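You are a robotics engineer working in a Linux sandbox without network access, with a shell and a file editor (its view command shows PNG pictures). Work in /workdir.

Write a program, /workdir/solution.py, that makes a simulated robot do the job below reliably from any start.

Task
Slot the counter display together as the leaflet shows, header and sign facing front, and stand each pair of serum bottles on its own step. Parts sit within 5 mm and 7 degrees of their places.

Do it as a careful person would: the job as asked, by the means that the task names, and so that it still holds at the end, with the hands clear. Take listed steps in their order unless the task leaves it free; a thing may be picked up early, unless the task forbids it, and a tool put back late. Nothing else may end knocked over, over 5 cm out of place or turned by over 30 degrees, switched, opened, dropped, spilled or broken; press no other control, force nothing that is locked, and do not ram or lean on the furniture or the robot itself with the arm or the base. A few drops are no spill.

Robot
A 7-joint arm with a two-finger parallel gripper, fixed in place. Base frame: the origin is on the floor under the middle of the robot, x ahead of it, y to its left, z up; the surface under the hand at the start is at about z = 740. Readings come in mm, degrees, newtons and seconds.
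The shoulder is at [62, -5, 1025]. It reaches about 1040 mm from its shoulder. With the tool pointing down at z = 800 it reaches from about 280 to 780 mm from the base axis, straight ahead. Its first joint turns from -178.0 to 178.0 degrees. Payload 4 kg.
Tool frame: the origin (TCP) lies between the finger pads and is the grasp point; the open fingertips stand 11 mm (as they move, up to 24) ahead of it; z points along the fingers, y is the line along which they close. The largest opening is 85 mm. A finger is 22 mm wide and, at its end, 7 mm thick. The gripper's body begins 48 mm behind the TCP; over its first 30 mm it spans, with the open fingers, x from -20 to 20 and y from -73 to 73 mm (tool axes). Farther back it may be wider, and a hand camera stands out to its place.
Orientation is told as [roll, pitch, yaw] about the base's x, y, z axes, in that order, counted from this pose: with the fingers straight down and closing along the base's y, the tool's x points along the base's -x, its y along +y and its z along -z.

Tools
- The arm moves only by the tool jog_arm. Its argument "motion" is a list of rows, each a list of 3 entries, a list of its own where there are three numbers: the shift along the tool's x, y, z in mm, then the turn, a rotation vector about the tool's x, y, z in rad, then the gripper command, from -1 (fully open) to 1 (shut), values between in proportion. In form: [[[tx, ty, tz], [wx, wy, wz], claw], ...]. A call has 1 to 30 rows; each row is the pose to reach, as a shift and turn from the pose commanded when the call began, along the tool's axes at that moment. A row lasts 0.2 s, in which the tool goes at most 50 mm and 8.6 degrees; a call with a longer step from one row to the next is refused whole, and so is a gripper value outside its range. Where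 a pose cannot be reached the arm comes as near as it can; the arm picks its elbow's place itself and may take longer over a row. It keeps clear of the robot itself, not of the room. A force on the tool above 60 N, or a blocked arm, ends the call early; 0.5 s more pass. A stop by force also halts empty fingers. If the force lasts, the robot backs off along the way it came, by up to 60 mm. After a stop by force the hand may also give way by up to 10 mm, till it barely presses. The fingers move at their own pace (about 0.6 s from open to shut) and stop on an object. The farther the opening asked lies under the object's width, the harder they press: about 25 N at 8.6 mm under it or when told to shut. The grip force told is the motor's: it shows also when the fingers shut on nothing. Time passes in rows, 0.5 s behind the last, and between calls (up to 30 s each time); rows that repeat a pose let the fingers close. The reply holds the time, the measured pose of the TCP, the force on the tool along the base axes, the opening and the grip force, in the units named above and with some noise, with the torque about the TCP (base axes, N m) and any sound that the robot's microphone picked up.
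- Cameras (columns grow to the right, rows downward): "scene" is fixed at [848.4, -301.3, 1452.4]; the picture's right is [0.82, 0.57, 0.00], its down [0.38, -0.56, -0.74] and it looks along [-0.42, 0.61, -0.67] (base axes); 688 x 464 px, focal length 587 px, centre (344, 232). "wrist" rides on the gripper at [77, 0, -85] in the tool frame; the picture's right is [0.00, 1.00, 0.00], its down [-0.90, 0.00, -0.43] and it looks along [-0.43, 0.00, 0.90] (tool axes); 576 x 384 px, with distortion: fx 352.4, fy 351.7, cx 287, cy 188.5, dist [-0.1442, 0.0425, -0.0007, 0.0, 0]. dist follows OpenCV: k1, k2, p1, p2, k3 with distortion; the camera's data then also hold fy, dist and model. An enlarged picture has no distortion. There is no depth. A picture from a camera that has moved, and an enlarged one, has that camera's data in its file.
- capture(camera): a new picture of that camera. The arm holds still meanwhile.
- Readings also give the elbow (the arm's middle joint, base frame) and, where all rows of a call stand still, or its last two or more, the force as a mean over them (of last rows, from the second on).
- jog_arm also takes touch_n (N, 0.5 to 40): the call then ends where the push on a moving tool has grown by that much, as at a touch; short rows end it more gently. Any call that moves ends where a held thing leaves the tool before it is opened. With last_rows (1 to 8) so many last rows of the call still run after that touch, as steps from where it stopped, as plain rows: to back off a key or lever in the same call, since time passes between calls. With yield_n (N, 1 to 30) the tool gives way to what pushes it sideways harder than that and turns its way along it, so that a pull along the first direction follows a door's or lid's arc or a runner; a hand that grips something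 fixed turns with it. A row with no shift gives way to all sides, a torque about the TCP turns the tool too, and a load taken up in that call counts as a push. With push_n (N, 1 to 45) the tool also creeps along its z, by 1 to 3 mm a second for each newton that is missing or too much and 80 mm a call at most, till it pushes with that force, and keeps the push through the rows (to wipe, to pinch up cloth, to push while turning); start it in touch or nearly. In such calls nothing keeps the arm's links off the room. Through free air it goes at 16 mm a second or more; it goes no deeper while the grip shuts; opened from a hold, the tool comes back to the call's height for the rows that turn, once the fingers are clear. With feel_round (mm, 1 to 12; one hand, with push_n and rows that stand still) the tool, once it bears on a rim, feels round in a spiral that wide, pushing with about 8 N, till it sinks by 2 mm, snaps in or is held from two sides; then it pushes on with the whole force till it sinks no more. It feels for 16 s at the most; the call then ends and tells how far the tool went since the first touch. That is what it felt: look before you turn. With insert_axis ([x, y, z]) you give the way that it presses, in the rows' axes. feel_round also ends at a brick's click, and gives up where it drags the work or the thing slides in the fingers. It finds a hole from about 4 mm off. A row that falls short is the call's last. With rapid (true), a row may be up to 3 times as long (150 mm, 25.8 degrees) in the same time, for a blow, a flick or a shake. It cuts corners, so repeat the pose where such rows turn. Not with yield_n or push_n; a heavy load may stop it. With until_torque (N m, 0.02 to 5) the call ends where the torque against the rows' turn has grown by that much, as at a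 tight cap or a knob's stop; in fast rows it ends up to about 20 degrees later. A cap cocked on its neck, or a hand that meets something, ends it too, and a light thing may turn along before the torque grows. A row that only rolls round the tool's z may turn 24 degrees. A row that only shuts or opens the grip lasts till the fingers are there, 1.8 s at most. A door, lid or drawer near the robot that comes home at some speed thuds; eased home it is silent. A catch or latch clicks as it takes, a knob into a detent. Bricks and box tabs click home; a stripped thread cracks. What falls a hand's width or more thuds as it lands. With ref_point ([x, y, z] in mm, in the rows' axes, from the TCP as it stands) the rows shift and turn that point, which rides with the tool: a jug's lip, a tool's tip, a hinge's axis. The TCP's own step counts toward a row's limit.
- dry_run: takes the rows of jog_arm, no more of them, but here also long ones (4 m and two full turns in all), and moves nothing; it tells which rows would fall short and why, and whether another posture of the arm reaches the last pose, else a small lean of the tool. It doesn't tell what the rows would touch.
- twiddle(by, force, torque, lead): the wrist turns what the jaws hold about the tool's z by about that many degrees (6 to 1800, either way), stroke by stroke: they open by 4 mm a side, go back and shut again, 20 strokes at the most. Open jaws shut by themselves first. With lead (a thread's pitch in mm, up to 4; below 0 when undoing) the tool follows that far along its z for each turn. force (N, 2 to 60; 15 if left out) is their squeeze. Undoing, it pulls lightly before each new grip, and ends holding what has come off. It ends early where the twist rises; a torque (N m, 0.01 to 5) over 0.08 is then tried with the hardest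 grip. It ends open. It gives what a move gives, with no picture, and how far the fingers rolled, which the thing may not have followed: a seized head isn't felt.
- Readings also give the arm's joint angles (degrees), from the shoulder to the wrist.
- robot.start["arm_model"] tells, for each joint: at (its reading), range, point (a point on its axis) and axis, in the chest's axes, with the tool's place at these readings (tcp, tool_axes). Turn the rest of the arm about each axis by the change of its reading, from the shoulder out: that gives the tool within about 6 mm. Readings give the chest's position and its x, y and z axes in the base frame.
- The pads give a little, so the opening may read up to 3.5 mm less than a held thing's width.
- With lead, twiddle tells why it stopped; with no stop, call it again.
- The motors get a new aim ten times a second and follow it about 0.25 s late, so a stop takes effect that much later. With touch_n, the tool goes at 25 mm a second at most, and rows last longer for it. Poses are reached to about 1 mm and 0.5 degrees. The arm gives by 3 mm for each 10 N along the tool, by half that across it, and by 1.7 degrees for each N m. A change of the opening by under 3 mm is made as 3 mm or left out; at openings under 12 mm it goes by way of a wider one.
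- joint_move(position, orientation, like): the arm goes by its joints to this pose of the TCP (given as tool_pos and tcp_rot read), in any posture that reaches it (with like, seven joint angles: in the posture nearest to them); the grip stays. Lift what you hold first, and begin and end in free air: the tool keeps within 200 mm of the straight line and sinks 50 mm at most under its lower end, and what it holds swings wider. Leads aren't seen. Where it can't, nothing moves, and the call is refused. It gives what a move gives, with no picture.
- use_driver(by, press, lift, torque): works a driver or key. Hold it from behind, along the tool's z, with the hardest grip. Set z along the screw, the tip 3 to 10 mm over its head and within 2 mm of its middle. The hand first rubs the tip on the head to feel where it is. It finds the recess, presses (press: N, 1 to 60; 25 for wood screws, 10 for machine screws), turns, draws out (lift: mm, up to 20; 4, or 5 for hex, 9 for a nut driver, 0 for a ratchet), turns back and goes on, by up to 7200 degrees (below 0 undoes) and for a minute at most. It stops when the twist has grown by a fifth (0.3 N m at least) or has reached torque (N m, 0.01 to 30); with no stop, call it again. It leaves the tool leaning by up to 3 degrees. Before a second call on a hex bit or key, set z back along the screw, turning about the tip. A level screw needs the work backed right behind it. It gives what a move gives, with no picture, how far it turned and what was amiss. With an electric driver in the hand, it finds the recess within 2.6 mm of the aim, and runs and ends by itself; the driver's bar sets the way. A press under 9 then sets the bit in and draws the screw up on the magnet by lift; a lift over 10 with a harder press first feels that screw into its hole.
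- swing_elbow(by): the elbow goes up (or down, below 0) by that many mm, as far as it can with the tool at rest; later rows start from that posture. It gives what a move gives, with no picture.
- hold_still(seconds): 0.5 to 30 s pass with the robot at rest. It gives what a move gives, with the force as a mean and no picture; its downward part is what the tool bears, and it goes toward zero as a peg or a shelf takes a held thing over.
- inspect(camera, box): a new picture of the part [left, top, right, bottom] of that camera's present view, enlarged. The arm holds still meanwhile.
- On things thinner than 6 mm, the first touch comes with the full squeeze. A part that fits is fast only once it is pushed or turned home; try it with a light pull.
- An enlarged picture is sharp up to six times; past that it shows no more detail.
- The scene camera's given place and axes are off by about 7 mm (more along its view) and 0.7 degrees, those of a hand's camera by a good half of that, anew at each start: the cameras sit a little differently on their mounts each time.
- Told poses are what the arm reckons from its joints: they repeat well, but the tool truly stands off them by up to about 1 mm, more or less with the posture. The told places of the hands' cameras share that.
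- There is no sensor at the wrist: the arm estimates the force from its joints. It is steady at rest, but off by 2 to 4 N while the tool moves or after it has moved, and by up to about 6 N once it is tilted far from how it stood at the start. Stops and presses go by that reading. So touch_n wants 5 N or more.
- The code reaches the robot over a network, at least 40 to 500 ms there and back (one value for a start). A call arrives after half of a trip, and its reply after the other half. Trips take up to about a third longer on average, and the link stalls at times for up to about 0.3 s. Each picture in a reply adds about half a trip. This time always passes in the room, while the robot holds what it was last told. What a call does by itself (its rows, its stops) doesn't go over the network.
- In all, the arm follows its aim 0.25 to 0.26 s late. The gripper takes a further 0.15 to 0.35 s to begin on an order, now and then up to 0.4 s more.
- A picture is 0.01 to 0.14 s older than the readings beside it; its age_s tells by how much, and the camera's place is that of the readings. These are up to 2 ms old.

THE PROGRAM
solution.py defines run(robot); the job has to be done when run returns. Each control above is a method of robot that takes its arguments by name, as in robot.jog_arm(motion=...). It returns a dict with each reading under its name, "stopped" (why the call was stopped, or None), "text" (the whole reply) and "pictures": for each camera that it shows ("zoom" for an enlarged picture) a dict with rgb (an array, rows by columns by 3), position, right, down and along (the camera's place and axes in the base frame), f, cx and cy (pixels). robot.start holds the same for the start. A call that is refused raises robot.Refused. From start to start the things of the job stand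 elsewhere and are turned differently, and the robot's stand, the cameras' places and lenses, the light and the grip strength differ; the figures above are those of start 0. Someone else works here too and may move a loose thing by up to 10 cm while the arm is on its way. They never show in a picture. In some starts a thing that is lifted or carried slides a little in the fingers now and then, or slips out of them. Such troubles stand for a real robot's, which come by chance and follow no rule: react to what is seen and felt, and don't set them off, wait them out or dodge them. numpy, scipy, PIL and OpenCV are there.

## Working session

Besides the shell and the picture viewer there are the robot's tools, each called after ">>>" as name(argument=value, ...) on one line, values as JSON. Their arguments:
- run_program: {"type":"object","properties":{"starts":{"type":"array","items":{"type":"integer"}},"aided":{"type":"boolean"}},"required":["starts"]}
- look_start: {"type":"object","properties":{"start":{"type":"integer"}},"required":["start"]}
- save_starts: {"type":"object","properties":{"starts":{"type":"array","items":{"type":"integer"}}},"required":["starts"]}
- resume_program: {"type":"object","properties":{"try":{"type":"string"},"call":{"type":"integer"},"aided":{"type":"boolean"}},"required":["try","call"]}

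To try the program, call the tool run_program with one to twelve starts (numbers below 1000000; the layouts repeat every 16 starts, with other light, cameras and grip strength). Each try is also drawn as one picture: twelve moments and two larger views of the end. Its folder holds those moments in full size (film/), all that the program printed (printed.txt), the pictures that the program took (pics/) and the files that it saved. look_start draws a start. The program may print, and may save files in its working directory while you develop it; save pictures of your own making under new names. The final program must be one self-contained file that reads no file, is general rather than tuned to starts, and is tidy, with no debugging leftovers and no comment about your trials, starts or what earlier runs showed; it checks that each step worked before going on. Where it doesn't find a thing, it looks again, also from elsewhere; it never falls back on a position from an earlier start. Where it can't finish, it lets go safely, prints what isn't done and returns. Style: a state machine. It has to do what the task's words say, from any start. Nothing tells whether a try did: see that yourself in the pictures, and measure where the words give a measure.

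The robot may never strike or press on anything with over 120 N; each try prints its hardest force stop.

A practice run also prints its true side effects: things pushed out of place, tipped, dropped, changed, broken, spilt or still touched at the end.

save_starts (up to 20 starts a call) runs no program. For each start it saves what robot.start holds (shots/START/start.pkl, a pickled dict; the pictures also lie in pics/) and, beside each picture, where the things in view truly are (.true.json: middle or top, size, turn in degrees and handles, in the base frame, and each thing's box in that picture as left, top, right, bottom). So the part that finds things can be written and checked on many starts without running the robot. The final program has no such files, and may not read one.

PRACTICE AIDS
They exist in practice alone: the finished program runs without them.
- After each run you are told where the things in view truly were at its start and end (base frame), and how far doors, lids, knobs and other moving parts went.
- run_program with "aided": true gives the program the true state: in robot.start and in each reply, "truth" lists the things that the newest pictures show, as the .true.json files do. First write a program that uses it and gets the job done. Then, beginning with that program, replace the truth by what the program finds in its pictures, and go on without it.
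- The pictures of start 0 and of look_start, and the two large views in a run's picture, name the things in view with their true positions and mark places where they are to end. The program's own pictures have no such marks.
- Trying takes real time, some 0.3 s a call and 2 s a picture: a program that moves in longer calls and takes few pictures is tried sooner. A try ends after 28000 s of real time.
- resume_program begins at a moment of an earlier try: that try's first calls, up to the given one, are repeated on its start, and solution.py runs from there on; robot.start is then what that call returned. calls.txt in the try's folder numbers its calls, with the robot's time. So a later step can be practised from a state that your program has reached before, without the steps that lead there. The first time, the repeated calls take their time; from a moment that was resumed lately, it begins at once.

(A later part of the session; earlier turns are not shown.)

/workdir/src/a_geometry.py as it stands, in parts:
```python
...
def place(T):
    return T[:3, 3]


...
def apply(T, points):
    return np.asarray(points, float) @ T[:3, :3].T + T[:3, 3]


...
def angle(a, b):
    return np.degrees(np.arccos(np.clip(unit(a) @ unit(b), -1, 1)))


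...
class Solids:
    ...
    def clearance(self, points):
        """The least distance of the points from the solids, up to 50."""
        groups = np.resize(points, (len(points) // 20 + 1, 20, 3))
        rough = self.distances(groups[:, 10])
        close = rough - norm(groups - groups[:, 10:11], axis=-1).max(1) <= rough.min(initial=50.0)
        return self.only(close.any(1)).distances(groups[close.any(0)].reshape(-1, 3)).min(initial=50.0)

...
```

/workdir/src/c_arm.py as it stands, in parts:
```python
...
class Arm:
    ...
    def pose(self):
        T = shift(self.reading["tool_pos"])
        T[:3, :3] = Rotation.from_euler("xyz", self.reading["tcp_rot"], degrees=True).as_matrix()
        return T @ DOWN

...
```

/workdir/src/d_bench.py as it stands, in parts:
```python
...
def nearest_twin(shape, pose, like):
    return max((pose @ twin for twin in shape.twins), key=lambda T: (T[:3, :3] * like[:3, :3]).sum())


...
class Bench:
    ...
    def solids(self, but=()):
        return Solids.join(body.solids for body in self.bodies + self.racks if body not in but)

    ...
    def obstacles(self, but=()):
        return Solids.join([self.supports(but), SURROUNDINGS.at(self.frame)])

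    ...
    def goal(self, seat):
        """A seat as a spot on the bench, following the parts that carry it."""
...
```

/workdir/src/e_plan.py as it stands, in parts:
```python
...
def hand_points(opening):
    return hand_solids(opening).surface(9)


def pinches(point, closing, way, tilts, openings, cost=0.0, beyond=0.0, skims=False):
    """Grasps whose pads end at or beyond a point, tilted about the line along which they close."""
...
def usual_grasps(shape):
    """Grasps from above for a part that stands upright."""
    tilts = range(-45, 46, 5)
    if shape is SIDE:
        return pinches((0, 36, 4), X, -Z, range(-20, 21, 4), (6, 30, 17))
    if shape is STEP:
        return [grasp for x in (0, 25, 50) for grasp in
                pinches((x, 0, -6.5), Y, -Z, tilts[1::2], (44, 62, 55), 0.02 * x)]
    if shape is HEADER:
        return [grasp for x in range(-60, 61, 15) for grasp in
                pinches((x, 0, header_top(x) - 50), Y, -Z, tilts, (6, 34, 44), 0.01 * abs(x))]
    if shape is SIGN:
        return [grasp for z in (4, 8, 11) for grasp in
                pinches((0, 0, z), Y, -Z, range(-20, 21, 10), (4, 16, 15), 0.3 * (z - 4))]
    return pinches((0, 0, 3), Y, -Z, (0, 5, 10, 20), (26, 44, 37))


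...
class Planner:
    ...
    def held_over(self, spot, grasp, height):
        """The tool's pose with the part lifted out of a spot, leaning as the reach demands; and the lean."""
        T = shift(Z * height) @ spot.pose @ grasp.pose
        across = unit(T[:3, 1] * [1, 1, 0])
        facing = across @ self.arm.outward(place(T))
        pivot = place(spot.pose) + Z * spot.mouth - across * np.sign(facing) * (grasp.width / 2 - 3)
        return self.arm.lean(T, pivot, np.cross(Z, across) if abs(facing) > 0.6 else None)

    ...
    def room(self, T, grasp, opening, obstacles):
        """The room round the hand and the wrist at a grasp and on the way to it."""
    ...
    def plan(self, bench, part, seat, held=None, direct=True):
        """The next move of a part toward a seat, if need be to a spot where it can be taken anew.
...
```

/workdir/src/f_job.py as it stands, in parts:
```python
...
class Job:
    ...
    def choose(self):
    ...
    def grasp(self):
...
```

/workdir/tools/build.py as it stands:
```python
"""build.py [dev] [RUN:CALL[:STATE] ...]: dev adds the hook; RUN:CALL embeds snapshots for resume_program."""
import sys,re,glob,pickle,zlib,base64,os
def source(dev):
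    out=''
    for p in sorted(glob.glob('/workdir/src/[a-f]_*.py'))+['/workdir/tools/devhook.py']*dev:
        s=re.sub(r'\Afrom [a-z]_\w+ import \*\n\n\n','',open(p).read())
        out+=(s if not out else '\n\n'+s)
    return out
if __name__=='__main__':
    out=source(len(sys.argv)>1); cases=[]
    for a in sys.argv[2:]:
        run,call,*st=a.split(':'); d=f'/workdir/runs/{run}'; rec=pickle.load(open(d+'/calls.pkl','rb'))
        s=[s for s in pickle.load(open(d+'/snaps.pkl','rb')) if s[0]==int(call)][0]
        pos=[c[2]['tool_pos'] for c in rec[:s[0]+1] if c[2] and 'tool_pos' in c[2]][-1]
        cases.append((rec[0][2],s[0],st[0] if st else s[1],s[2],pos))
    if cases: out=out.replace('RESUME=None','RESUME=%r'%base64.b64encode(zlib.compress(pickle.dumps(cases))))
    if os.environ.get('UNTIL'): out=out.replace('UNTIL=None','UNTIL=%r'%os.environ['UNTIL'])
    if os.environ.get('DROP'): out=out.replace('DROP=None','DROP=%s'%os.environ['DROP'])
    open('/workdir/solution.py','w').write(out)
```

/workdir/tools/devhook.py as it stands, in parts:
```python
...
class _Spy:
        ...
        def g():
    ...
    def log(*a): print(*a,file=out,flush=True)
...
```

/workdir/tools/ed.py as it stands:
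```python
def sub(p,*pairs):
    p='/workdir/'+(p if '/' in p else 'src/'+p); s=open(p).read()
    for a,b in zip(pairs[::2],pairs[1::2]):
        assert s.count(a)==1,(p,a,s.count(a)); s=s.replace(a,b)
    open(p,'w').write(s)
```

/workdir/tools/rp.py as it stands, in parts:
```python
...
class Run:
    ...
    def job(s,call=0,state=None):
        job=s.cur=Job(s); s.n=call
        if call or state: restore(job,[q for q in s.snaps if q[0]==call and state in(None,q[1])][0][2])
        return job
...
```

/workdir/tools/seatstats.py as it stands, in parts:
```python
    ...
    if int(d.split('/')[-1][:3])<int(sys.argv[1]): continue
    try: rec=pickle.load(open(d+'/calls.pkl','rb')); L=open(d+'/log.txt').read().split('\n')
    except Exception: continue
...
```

```bash
cd /workdir && PYTHONPATH=tools:$PYTHONPATH python tools/lg.py 044 10 | cut -c1-170
```

```text
== 044_start513 layout 1 454s The display stands complete.
   END worst mm bottle 2.2, deg side 0
== 044_start516 layout 4 630s The display stands complete.
   front step   85 186s insert>aim stops [38.0, 37.3] left 75.4 F(-0.4 -0.9 -1.4) probes 7
   top step     142 271s aim>insert slip(0.3 -1.5 1.9 -5.2 -0.1 -0.8) fit 844/0.86 err(0.7 0.5 -0.6) tilt 3/3 | base fit 1584/0.95 err(0.3 0.4 -0.8) tilt 0/0
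   END worst mm bottle 2.7, deg side 1
== 044_start517 layout 5 458s The display stands complete.
   END worst mm bottle 2.4, deg side 0
== 044_start518 layout 6 499s The display stands complete.
   END worst mm bottle 1.9, deg step 1
== 044_start519 layout 7 787s The display stands complete.
   sign            ! 334 stopped in row 4: the held thing left the tool; the commanded pose is  [] F [-0.1, 0.4, 0.7] w 0.0
   sign         333 463s carry>EXC 
   sign         334 466s recover>search 
   sign         336 477s search>choose missing [] sign(-316.3 -103.4 6.9)t76 err(0.4 -1.1 -0.7) tilt 0/0 cpu11
   sign         345 477s choose>approach sign cost 10.5 to '' lean 0.0 0.0 tilt 16 60 w80 at(-160.2 -85.4 21.0)t0
   sign            ! 383 stopped in row 13: the held thing left the tool; the commanded pose is [] F [-1.2, -0.2, 0.9] w 0.0
   sign         382 550s carry>EXC 
   sign         383 553s recover>search 
   sign         385 567s search>choose missing [] sign(-66.9 -157.6 20.5)t175 err(0.7 -1.1 -0.7) tilt 0/0 cpu13
   sign         394 567s choose>approach sign cost 19.2 to '' lean 0.0 0.0 tilt 45 45 w4 at(-160.2 -85.4 40.0)t90 cpu46
   END worst mm bottle 1.5, deg step 1
== 044_start523 layout 11 512s The display stands complete.
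   END worst mm header 2.8, deg side 0
== 044_start525 layout 13 496s The display stands complete.
   END worst mm bottle 2.4, deg side 0
== 044_start527 layout 15 494s The display stands complete.
   END worst mm bottle 2.4, deg side 0
== 044_start532 layout 4 599s The display stands complete.
   top step     134 250s aim>carry slip(-1.2 0.1 4.5 -5.5 -0.0 -0.7) fit 736/0.91 err(0.6 -0.6 -1.3) tilt 4/4 | base fit 1839/0.93 err(1.3 -1.0 -1.0) tilt 0/0
   END worst mm bottle 1.9, deg sign 1
== 044_start533 layout 5 557s The display stands complete.
   END worst mm bottle 1.1, deg side 0
== 044_start534 layout 6 564s The display stands complete.
   right side      ! 34 stopped in row 5: the held thing left the tool; the commanded pose is  [] F [-0.5, 1.6, -0.1] w 0.0
   right side   33 71s carry>EXC 
   right side   34 74s recover>search 
   right side   36 131s search>choose missing [] side(-226.6 -85.4 76.3)t6 side(-193.9 -72.4 78.1)t28 err(0.9 -2.8 0.6) tilt 0/0 cpu55
   END worst mm step 1.6, deg side 0
== 044_start535 layout 7 834s The display stands complete.
   sign         335 585s aim>carry slip(1.3 0.7 -1.8 -0.5 -0.6 -0.3) fit 356/0.98 err(-1.0 0.6 0.7) tilt 1/0 | base fit 2309/0.92 err(-1.0 1.0 0.7) tilt 0/0
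   sign         363 631s aim>carry slip(-1.8 0.4 -1.9 -0.6 -0.4 -0.3) fit 334/0.98 err(-1.4 0.8 1.2) tilt 1/1 | base fit 2263/0.94 err(-1.3 0.9 0.7) tilt 0/0
   sign         391 678s aim>carry slip(-0.5 0.2 -2.0 -0.6 -0.3 -0.3) fit 333/0.99 err(-1.5 1.0 0.8) tilt 1/1 | base fit 2232/0.94 err(-1.6 0.9 0.8) tilt 0/0
   sign            ! 418 stopped in row 3: the held thing left the tool; the commanded pose is  [] F [-0.3, -1.3, -0.4] w 0.0
   sign         417 720s lift>EXC 
   sign            ! 419 stopped in row 1: the held thing left the tool; the commanded pose is  [] F [-0.5, -1.2, -0.7] w 0.0
   sign         418 723s recover>search 
   sign         420 739s search>choose missing [] sign(-161.6 -85.0 20.7)t2 err(-1.4 2.3 1.0) tilt 0/0 cpu13
   sign         443 782s aim>carry slip(-1.7 0.5 -1.9 -0.6 -0.8 -0.1) fit 334/0.99 err(-1.1 0.5 0.7) tilt 1/0 | base fit 2233/0.93 err(-0.4 0.8 0.5) tilt 0/0
   sign            ! 446 stopped in row 6: the held thing left the tool; the commanded pose is  [] F [0.0, -1.8, -1.5] w 0.0
   END worst mm header 1.6, deg side 0
```

```bash
cd /workdir && sed -n '/sign cost/,$p' runs/044_start535/log.txt | cut -c1-165 | head -50; cat > /tmp/s15.py <<'E'
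from rp import *
import glob
for d in sorted(glob.glob('/workdir/runs/04[0124]_*')):
    name=d.split('/')[-1]; r=Run(name)
    L=open(d+'/log.txt').read().split('\n')
    for k,s in enumerate(r.snaps):
        if s[1]!='aim' or k+1>=len(r.snaps): continue
        j=r.job(s[0],'aim')
        if j.seat.name!='sign' or not j.plan.target.name: continue
        n=r.snaps[k+1]; j2=r.job(n[0],n[1]); t=j2.bench.goal(j2.seat); g=j2.held
        if g is None: continue
        T=t.pose@g.pose; P=apply(T,hand_points(g.release))
        rs=sorted((b.solids.clearance(P),b.shape.name) for b in j2.bench.bodies)[:2]
        print(name[4:],s[0],n[1],'to',repr(j2.plan.target.name),'room %.1f'%j2.planner.room(T,g,g.release,j2.bench.obstacles()),[(round(a,1),b) for a,b in rs],'grasp',place(g.pose),'tilt %.0f'%angle(g.pose[:3,2],-Z),'planned',place(j.plan.grasp.pose))
        break
E
PYTHONPATH=tools:$PYTHONPATH python /tmp/s15.py 2>&1 | tail -50
```

```text
321 558s choose>approach sign cost 5.2 to 'sign' lean 0.0 0.0 tilt 1 0 w4
321 566s approach>grasp  fit 509/1.00 err(-1.5 1.2 -0.1) tilt 1/0
325 578s grasp>lift w 3.9 look 160/1.00/1.00
335 585s aim>carry slip(1.3 0.7 -1.8 -0.5 -0.6 -0.3) fit 356/0.98 err(-1.0 0.6 0.7) tilt 1/0 | base fit 2309/0.92 err(-1.0 1.0 0.7) tilt 0/0
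338 593s aim>insert slip(-0.1 -1.8 2.2 -0.4 0.4 0.0) fit 399/0.95 err(-0.9 1.9 -0.5) tilt 1/0 | base fit 1018/0.83 err(-1.2 1.3 -0.1) tilt 0/0
340 602s insert>release stops [] left 0.2 F(-1.1 -2.7 4.6) probes 7
347 606s verify>choose misfit(-1.2 -0.6 0.4) 0.7 fit 479/0.98 err(-1.6 2.0 -0.5) tilt 1/0
349 606s choose>approach sign cost 5.0 to 'sign' lean 0.0 0.0 tilt 1 0 w4
349 611s approach>grasp  fit 479/0.97 err(-1.4 2.7 -0.7) tilt 0/0
353 624s grasp>lift w 3.9 look 159/0.92/0.64
363 631s aim>carry slip(-1.8 0.4 -1.9 -0.6 -0.4 -0.3) fit 334/0.98 err(-1.4 0.8 1.2) tilt 1/1 | base fit 2263/0.94 err(-1.3 0.9 0.7) tilt 0/0
366 640s aim>insert slip(-0.4 -1.3 1.6 -0.3 0.3 0.2) fit 389/0.97 err(-0.9 1.1 -0.6) tilt 1/1 | base fit 1069/0.78 err(-1.3 1.3 -0.2) tilt 0/0
368 649s insert>release stops [0.8] left 0.8 F(-0.7 -1.2 1.9) probes 7
375 654s verify>choose misfit(-1.2 -1.2 0.6) 0.4 fit 479/0.97 err(-0.8 2.2 -0.6) tilt 0/0
377 654s choose>approach sign cost 5.0 to 'sign' lean 0.0 0.0 tilt 0 0 w4
377 658s approach>grasp  fit 479/0.97 err(-0.6 2.4 -0.7) tilt 0/0
381 671s grasp>lift w 3.9 look 159/0.93/0.73
391 678s aim>carry slip(-0.5 0.2 -2.0 -0.6 -0.3 -0.3) fit 333/0.99 err(-1.5 1.0 0.8) tilt 1/1 | base fit 2232/0.94 err(-1.6 0.9 0.8) tilt 0/0
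394 687s aim>insert slip(-0.2 -1.2 1.4 -0.3 0.2 0.3) fit 384/0.99 err(-0.9 1.2 -0.3) tilt 0/0 | base fit 1070/0.79 err(-1.3 0.9 -0.3) tilt 0/0
396 695s insert>release stops [] left 1.2 F(0.4 -1.3 5.8) probes 7
403 701s verify>choose misfit(-1.8 -0.8 0.2) 0.5 fit 479/0.97 err(-1.2 1.5 -1.1) tilt 0/0
405 701s choose>approach sign cost 4.9 to 'sign' lean 0.0 0.0 tilt 0 0 w4
405 705s approach>grasp  fit 479/0.98 err(-1.1 1.6 -0.9) tilt 0/0
409 718s grasp>lift w 3.9 look 157/0.95/1.00
   ! 418 stopped in row 3: the held thing left the tool; the commanded pose is  [] F [-0.3, -1.3, -0.4] w 0.0
417 720s lift>EXC 
   ! 419 stopped in row 1: the held thing left the tool; the commanded pose is  [] F [-0.5, -1.2, -0.7] w 0.0
418 723s recover>search 
420 739s search>choose missing [] sign(-161.6 -85.0 20.7)t2 err(-1.4 2.3 1.0) tilt 0/0 cpu13
429 739s choose>approach sign cost 5.1 to 'sign' lean 0.0 0.0 tilt 2 0 w4
429 762s approach>grasp  fit 487/0.97 err(-0.8 2.4 -0.4) tilt 0/0
433 774s grasp>lift w 3.9 look 157/0.95/1.00
443 782s aim>carry slip(-1.7 0.5 -1.9 -0.6 -0.8 -0.1) fit 334/0.99 err(-1.1 0.5 0.7) tilt 1/0 | base fit 2233/0.93 err(-0.4 0.8 0.5) tilt 0/0
   ! 446 stopped in row 6: the held thing left the tool; the commanded pose is  [] F [0.0, -1.8, -1.5] w 0.0
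445 787s carry>EXC 
446 791s recover>search 
448 806s search>choose missing []  err(-0.8 1.4 1.4) tilt 0/0 cpu13
457 806s choose>review 
457 834s review>stop missing []  err(-0.8 1.2 1.7) tilt 0/0
start304 334 carry to '' room -0.4 [(np.float64(-0.4), 'pink bottle'), (np.float64(4.0), 'step')] grasp [-2.89 -0.91 31.55] tilt 2 planned [ 0.    0.   29.08]
start305 347 insert to 'sign' room 1.8 [(np.float64(1.8), 'step'), (np.float64(4.1), 'pink bottle')] grasp [-0.08 -0.53 28.29] tilt 0 planned [ 0.    0.   29.08]
start306 331 carry to '' room -0.1 [(np.float64(-0.1), 'step'), (np.float64(2.7), 'pink bottle')] grasp [ 1.08 -0.79 26.48] tilt 0 planned [ 0.    0.   29.08]
start307 337 insert to 'sign' room 3.8 [(np.float64(3.8), 'step'), (np.float64(4.3), 'pink bottle')] grasp [ 0.66  0.34 32.42] tilt 1 planned [ 0.    0.   33.08]
start308 335 insert to 'sign' room 3.8 [(np.float64(3.8), 'pink bottle'), (np.float64(4.4), 'step')] grasp [ 1.2  -0.5  33.17] tilt 1 planned [ 0.    0.   33.08]
start309 334 insert to 'sign' room 2.8 [(np.float64(2.8), 'step'), (np.float64(4.9), 'pink bottle')] grasp [ 0.2   0.69 29.5 ] tilt 0 planned [ 0.    0.   29.08]
start310 334 insert to 'sign' room 1.5 [(np.float64(1.5), 'step'), (np.float64(4.1), 'pink bottle')] grasp [-0.17  1.42 29.49] tilt 1 planned [ 0.    0.   29.08]
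start311 333 carry to '' room 0.4 [(np.float64(0.4), 'step'), (np.float64(3.2), 'pink bottle')] grasp [ 0.44 -1.03 27.21] tilt 1 planned [ 0.    0.   29.08]
start312 373 insert to 'sign' room 3.6 [(np.float64(3.6), 'pink bottle'), (np.float64(4.0), 'step')] grasp [ 1.    0.08 31.83] tilt 0 planned [ 0.    0.   33.08]
start313 343 insert to 'sign' room 1.4 [(np.float64(1.4), 'step'), (np.float64(4.4), 'pink bottle')] grasp [ 0.05  0.19 28.13] tilt 1 planned [ 0.    0.   29.08]
start315 333 carry to '' room -0.3 [(np.float64(-0.3), 'step'), (np.float64(3.4), 'pink bottle')] grasp [ 1.66  1.26 26.59] tilt 1 planned [ 0.    0.   29.08]
start316 338 insert to 'sign' room 4.3 [(np.float64(4.3), 'step'), (np.float64(4.6), 'pink bottle')] grasp [-0.23 -0.14 33.08] tilt 0 planned [ 0.    0.   33.08]
start317 338 insert to 'sign' room 1.1 [(np.float64(1.1), 'step'), (np.float64(3.5), 'pink bottle')] grasp [ 0.33  1.75 27.76] tilt 1 planned [ 0.    0.   29.08]
start318 340 insert to 'sign' room 3.6 [(np.float64(3.6), 'step'), (np.float64(5.0), 'pink bottle')] grasp [ 0.58  0.68 35.6 ] tilt 1 planned [ 0.    0.   33.08]
start319 413 insert to 'sign' room 4.0 [(np.float64(4.0), 'pink bottle'), (np.float64(5.3), 'step')] grasp [ 0.66 -0.97 34.73] tilt 0 planned [ 0.    0.   33.08]
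start323 337 insert to 'sign' room 2.8 [(np.float64(2.8), 'pink bottle'), (np.float64(4.8), 'step')] grasp [ 1.12 -0.85 31.87] tilt 1 planned [ 0.    0.   33.08]
start324 335 insert to 'sign' room 2.5 [(np.float64(2.5), 'step'), (np.float64(5.2), 'pink bottle')] grasp [-0.15  1.48 32.37] tilt 1 planned [ 0.    0.   33.08]
start328 334 insert to 'sign' room 2.6 [(np.float64(2.6), 'pink bottle'), (np.float64(3.7), 'step')] grasp [-0.92  0.35 33.9 ] tilt 1 planned [ 0.    0.   33.08]
start329 334 insert to 'sign' room 0.5 [(np.float64(0.5), 'step'), (np.float64(3.7), 'pink bottle')] grasp [ 0.2   0.62 27.26] tilt 0 planned [ 0.    0.   29.08]
start330 398 insert to 'sign' room 4.4 [(np.float64(4.4), 'pink bottle'), (np.float64(4.5), 'step')] grasp [-0.23 -0.43 33.09] tilt 1 planned [ 0.    0.   33.08]
start346 495 insert to 'sign' room 1.0 [(np.float64(1.0), 'step'), (np.float64(3.9), 'pink bottle')] grasp [-0.34 -0.8  27.85] tilt 1 planned [ 0.    0.   29.08]
start362 430 insert to 'sign' room 3.4 [(np.float64(3.4), 'pink bottle'), (np.float64(5.3), 'step')] grasp [ 0.63 -2.02 31.86] tilt 0 planned [ 0.    0.   33.08]
start378 391 insert to 'sign' room 2.2 [(np.float64(2.2), 'pink bottle'), (np.float64(3.8), 'step')] grasp [ 2.66  0.21 31.36] tilt 0 planned [ 0.    0.   33.08]
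start394 389 insert to 'sign' room 2.3 [(np.float64(2.3), 'step'), (np.float64(5.2), 'pink bottle')] grasp [-0.08  1.97 33.28] tilt 0 planned [ 0.    0.   33.08]
start400 357 insert to 'sign' room 1.9 [(np.float64(1.9), 'step'), (np.float64(3.3), 'pink bottle')] grasp [ 1.19 -0.15 28.27] tilt 1 planned [ 0.    0.   29.08]
start402 334 insert to 'sign' room 2.3 [(np.float64(2.3), 'pink bottle'), (np.float64(3.4), 'step')] grasp [-1.11 -0.1  29.71] tilt 0 planned [ 0.    0.   29.08]
start403 337 insert to 'sign' room 1.7 [(np.float64(1.7), 'step'), (np.float64(4.0), 'pink bottle')] grasp [ 1.41  0.17 27.95] tilt 0 planned [ 0.    0.   29.08]
start404 335 insert to 'sign' room 1.8 [(np.float64(1.8), 'step'), (np.float64(5.2), 'pink bottle')] grasp [-0.37  1.3  29.19] tilt 0 planned [ 0.    0.   29.08]
start405 334 carry to '' room 0.4 [(np.float64(0.4), 'step'), (np.float64(3.8), 'pink bottle')] grasp [ 0.68 -1.21 26.95] tilt 0 planned [ 0.    0.   29.08]
start408 386 insert to 'sign' room 0.9 [(np.float64(0.9), 'step'), (np.float64(3.1), 'pink bottle')] grasp [ 0.42 -0.39 27.48] tilt 0 planned [ 0.    0.   29.08]
start409 334 insert to 'sign' room 3.5 [(np.float64(3.5), 'step'), (np.float64(4.1), 'pink bottle')] grasp [-0.27  0.64 32.87] tilt 1 planned [ 0.    0.   33.08]
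start410 399 insert to 'sign' room 3.0 [(np.float64(3.0), 'step'), (np.float64(5.1), 'pink bottle')] grasp [ 0.64 -1.72 29.57] tilt 1 planned [ 0.    0.   29.08]
start412 347 carry to '' room -0.3 [(np.float64(-0.3), 'step'), (np.float64(2.1), 'pink bottle')] grasp [ 1.28 -1.04 26.29] tilt 0 planned [ 0.    0.   29.08]
start414 335 carry to '' room 0.2 [(np.float64(0.2), 'step'), (np.float64(2.6), 'pink bottle')] grasp [ 0.42  1.1  26.84] tilt 1 planned [ 0.    0.   29.08]
start513 334 insert to 'sign' room 0.9 [(np.float64(0.9), 'step'), (np.float64(3.3), 'pink bottle')] grasp [ 0.39  1.39 27.72] tilt 1 planned [ 0.    0.   29.08]
start516 343 insert to 'sign' room 1.4 [(np.float64(1.4), 'step'), (np.float64(2.5), 'pink bottle')] grasp [ 1.71 -0.24 28.29] tilt 1 planned [ 0.    0.   29.08]
start517 334 insert to 'sign' room 3.4 [(np.float64(3.4), 'pink bottle'), (np.float64(4.3), 'step')] grasp [ 1.17 -0.23 31.95] tilt 0 planned [ 0.    0.   33.08]
start518 334 insert to 'sign' room 1.8 [(np.float64(1.8), 'step'), (np.float64(4.6), 'pink bottle')] grasp [ 2.85  1.28 28.96] tilt 1 planned [ 0.    0.   29.08]
start519 484 insert to 'sign' room 2.5 [(np.float64(2.5), 'pink bottle'), (np.float64(3.0), 'step')] grasp [-2.45  1.16 30.86] tilt 1 planned [ 0.    0.   33.08]
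start523 332 insert to 'sign' room 1.9 [(np.float64(1.9), 'step'), (np.float64(4.8), 'pink bottle')] grasp [-0.61 -0.66 28.45] tilt 1 planned [ 0.    0.   29.08]
start525 338 insert to 'sign' room 3.9 [(np.float64(3.9), 'pink bottle'), (np.float64(5.3), 'pink bottle')] grasp [-0.15 -1.44 32.97] tilt 2 planned [ 0.    0.   33.08]
start527 332 insert to 'sign' room 0.9 [(np.float64(0.9), 'step'), (np.float64(2.6), 'pink bottle')] grasp [ 1.93 -0.55 27.21] tilt 0 planned [ 0.    0.   29.08]
start532 338 insert to 'sign' room 1.8 [(np.float64(1.8), 'step'), (np.float64(4.0), 'pink bottle')] grasp [-1.12  0.45 28.37] tilt 1 planned [ 0.    0.   29.08]
start533 334 insert to 'sign' room 0.6 [(np.float64(0.6), 'step'), (np.float64(3.1), 'pink bottle')] grasp [ 1.34  0.25 27.19] tilt 1 planned [ 0.    0.   29.08]
start534 366 insert to 'sign' room 3.1 [(np.float64(3.1), 'step'), (np.float64(5.2), 'pink bottle')] grasp [-0.56  0.77 31.6 ] tilt 1 planned [ 0.    0.   33.08]
start535 335 carry to '' room 0.4 [(np.float64(0.4), 'step'), (np.float64(2.4), 'pink bottle')] grasp [ 1.31 -0.71 27.22] tilt 1 planned [ 0.    0.   29.08]
```

```bash
cd /workdir && cat > /tmp/e2.py <<'E'
from ed import sub
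sub('src/e_plan.py','''for z in (4, 8, 11) for grasp in
                pinches((0, 0, z), Y, -Z, range(-20, 21, 10), (4, 16, 15), 0.3 * (z - 4))]''','''for z in (7, 11) for grasp in
                pinches((0, 0, z), Y, -Z, range(-20, 21, 10), (4, 16, 15), 0.3 * (z - 4))]''')
E
PYTHONPATH=tools:$PYTHONPATH python /tmp/e2.py; cat > /tmp/s16.py <<'E'
from rp import *
import glob,collections
st=collections.defaultdict(list)
for d in sorted(glob.glob('/workdir/runs/04[0124]_*')):
    name=d.split('/')[-1]; r=Run(name)
    for k,s in enumerate(r.snaps):
        if s[1]!='aim' or k+1>=len(r.snaps): continue
        j=r.job(s[0],'aim')
        if not j.plan.target.name: continue
        n=r.snaps[k+1]; j2=r.job(n[0],n[1]); g=j2.held
        if g is None: continue
        t=j.plan.target; t=replace(t,pose=nearest_twin(t.shape,j2.bench.goal(j2.seat).pose,t.pose))
        T,lean=j2.planner.held_over(t,g,0)
        room=j2.planner.room(T,g,g.release,j2.bench.obstacles())
        st[j.seat.name].append((room,not j2.plan.target.name,name[4:],s[0]))
for k,v in st.items():
    a=np.array([q[0] for q in v]); print(k.ljust(20),len(v),'room pct',np.percentile(a,[0,5,50]),'restaged',[(q[2],q[3],round(float(q[0]),1)) for q in v if q[1]])
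E
PYTHONPATH=tools:$PYTHONPATH python /tmp/s16.py 2>&1 | tail -30
```

```text
right side           49 room pct [50. 50. 50.] restaged []
left side            49 room pct [50. 50. 50.] restaged []
front step           49 room pct [27.11 27.39 28.51] restaged []
middle step          50 room pct [ 6.    7.41 10.11] restaged []
top step             61 room pct [5.47 6.88 9.51] restaged []
header               55 room pct [21.1  22.82 28.47] restaged []
left purple bottle   47 room pct [10.06 11.32 15.99] restaged []
right purple bottle  47 room pct [ 9.76 10.52 15.19] restaged []
left yellow bottle   47 room pct [12.51 12.71 15.07] restaged []
right yellow bottle  47 room pct [12.08 12.43 14.11] restaged []
left pink bottle     47 room pct [5.35 6.84 8.51] restaged []
right pink bottle    47 room pct [5.39 6.83 8.79] restaged []
sign                 57 room pct [-0.44 -0.1   1.8 ] restaged [('start304', 334, -0.4), ('start306', 331, -0.1), ('start311', 333, 0.4), ('start315', 333, -0.3), ('start405', 334, 0.4), ('start412', 347, -0.3), ('start414', 335, 0.2), ('start535', 335, 0.4), ('start535', 363, 0.4), ('start535', 391, 0.4), ('start535', 443, 0.3)]
```

```bash
cd /workdir && cat > /tmp/s17.py <<'E'
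from rp import *
import glob
for d in sorted(glob.glob('/workdir/runs/04[24]_*')):
    name=d.split('/')[-1]; r=Run(name)
    for k,s in enumerate(r.snaps):
        if s[1]!='approach': continue
        j=r.job(s[0],'approach')
        if j.seat.name!='sign': continue
        j=r.job(s[0],'choose'); j.choose(); p=j.plan; T=p.target.pose@p.grasp.pose
        print(name[4:],repr(p.target.name),'cost %.1f'%p.cost,place(p.grasp.pose),'room %.1f'%j.planner.room(T,p.grasp,p.grasp.release,j.bench.obstacles([p.part])),end=' | ' ); break
E
PYTHONPATH=tools:$PYTHONPATH python /tmp/s17.py 2>&1 | tail -30; python tools/build.py dev
```

```text
start378 'sign' cost 5.1 [ 0.    0.   32.08] room 4.1 | start394 'sign' cost 4.9 [ 0.    0.   32.08] room 4.3 | start400 'sign' cost 5.5 [ 0.    0.   32.08] room 3.5 | start402 'sign' cost 5.5 [ 0.    0.   32.08] room 3.5 | start403 'sign' cost 4.9 [ 0.    0.   32.08] room 3.9 | start404 'sign' cost 5.9 [ 0.    0.   32.08] room 3.2 | start405 'sign' cost 5.9 [ 0.    0.   32.08] room 3.1 | start408 'sign' cost 5.1 [ 0.    0.   32.08] room 4.0 | start409 'sign' cost 4.6 [ 0.    0.   32.08] room 4.3 | start410 'sign' cost 5.3 [ 0.    0.   32.08] room 3.9 | start412 'sign' cost 5.4 [ 0.    0.   32.08] room 3.7 | start414 'sign' cost 4.9 [ 0.    0.   32.08] room 3.8 | start513 'sign' cost 5.4 [ 0.    0.   32.08] room 3.7 | start516 'sign' cost 5.3 [ 0.    0.   32.08] room 3.7 | start517 'sign' cost 4.8 [ 0.    0.   32.08] room 4.1 | start518 'sign' cost 5.7 [ 0.    0.   32.08] room 3.3 | start519 'sign' cost 4.9 [ 0.    0.   32.08] room 4.0 | start523 'sign' cost 5.4 [ 0.    0.   32.08] room 3.5 | start525 'sign' cost 4.8 [ 0.    0.   32.08] room 3.9 | start527 'sign' cost 5.2 [ 0.    0.   32.08] room 3.9 | start532 'sign' cost 5.7 [ 0.    0.   32.08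] room 3.4 | start533 'sign' cost 5.5 [ 0.    0.   32.08] room 3.4 | start534 'sign' cost 5.0 [ 0.    0.   32.08] room 3.9 | start535 'sign' cost 5.6 [ 0.    0.   32.08] room 3.4 | 
```

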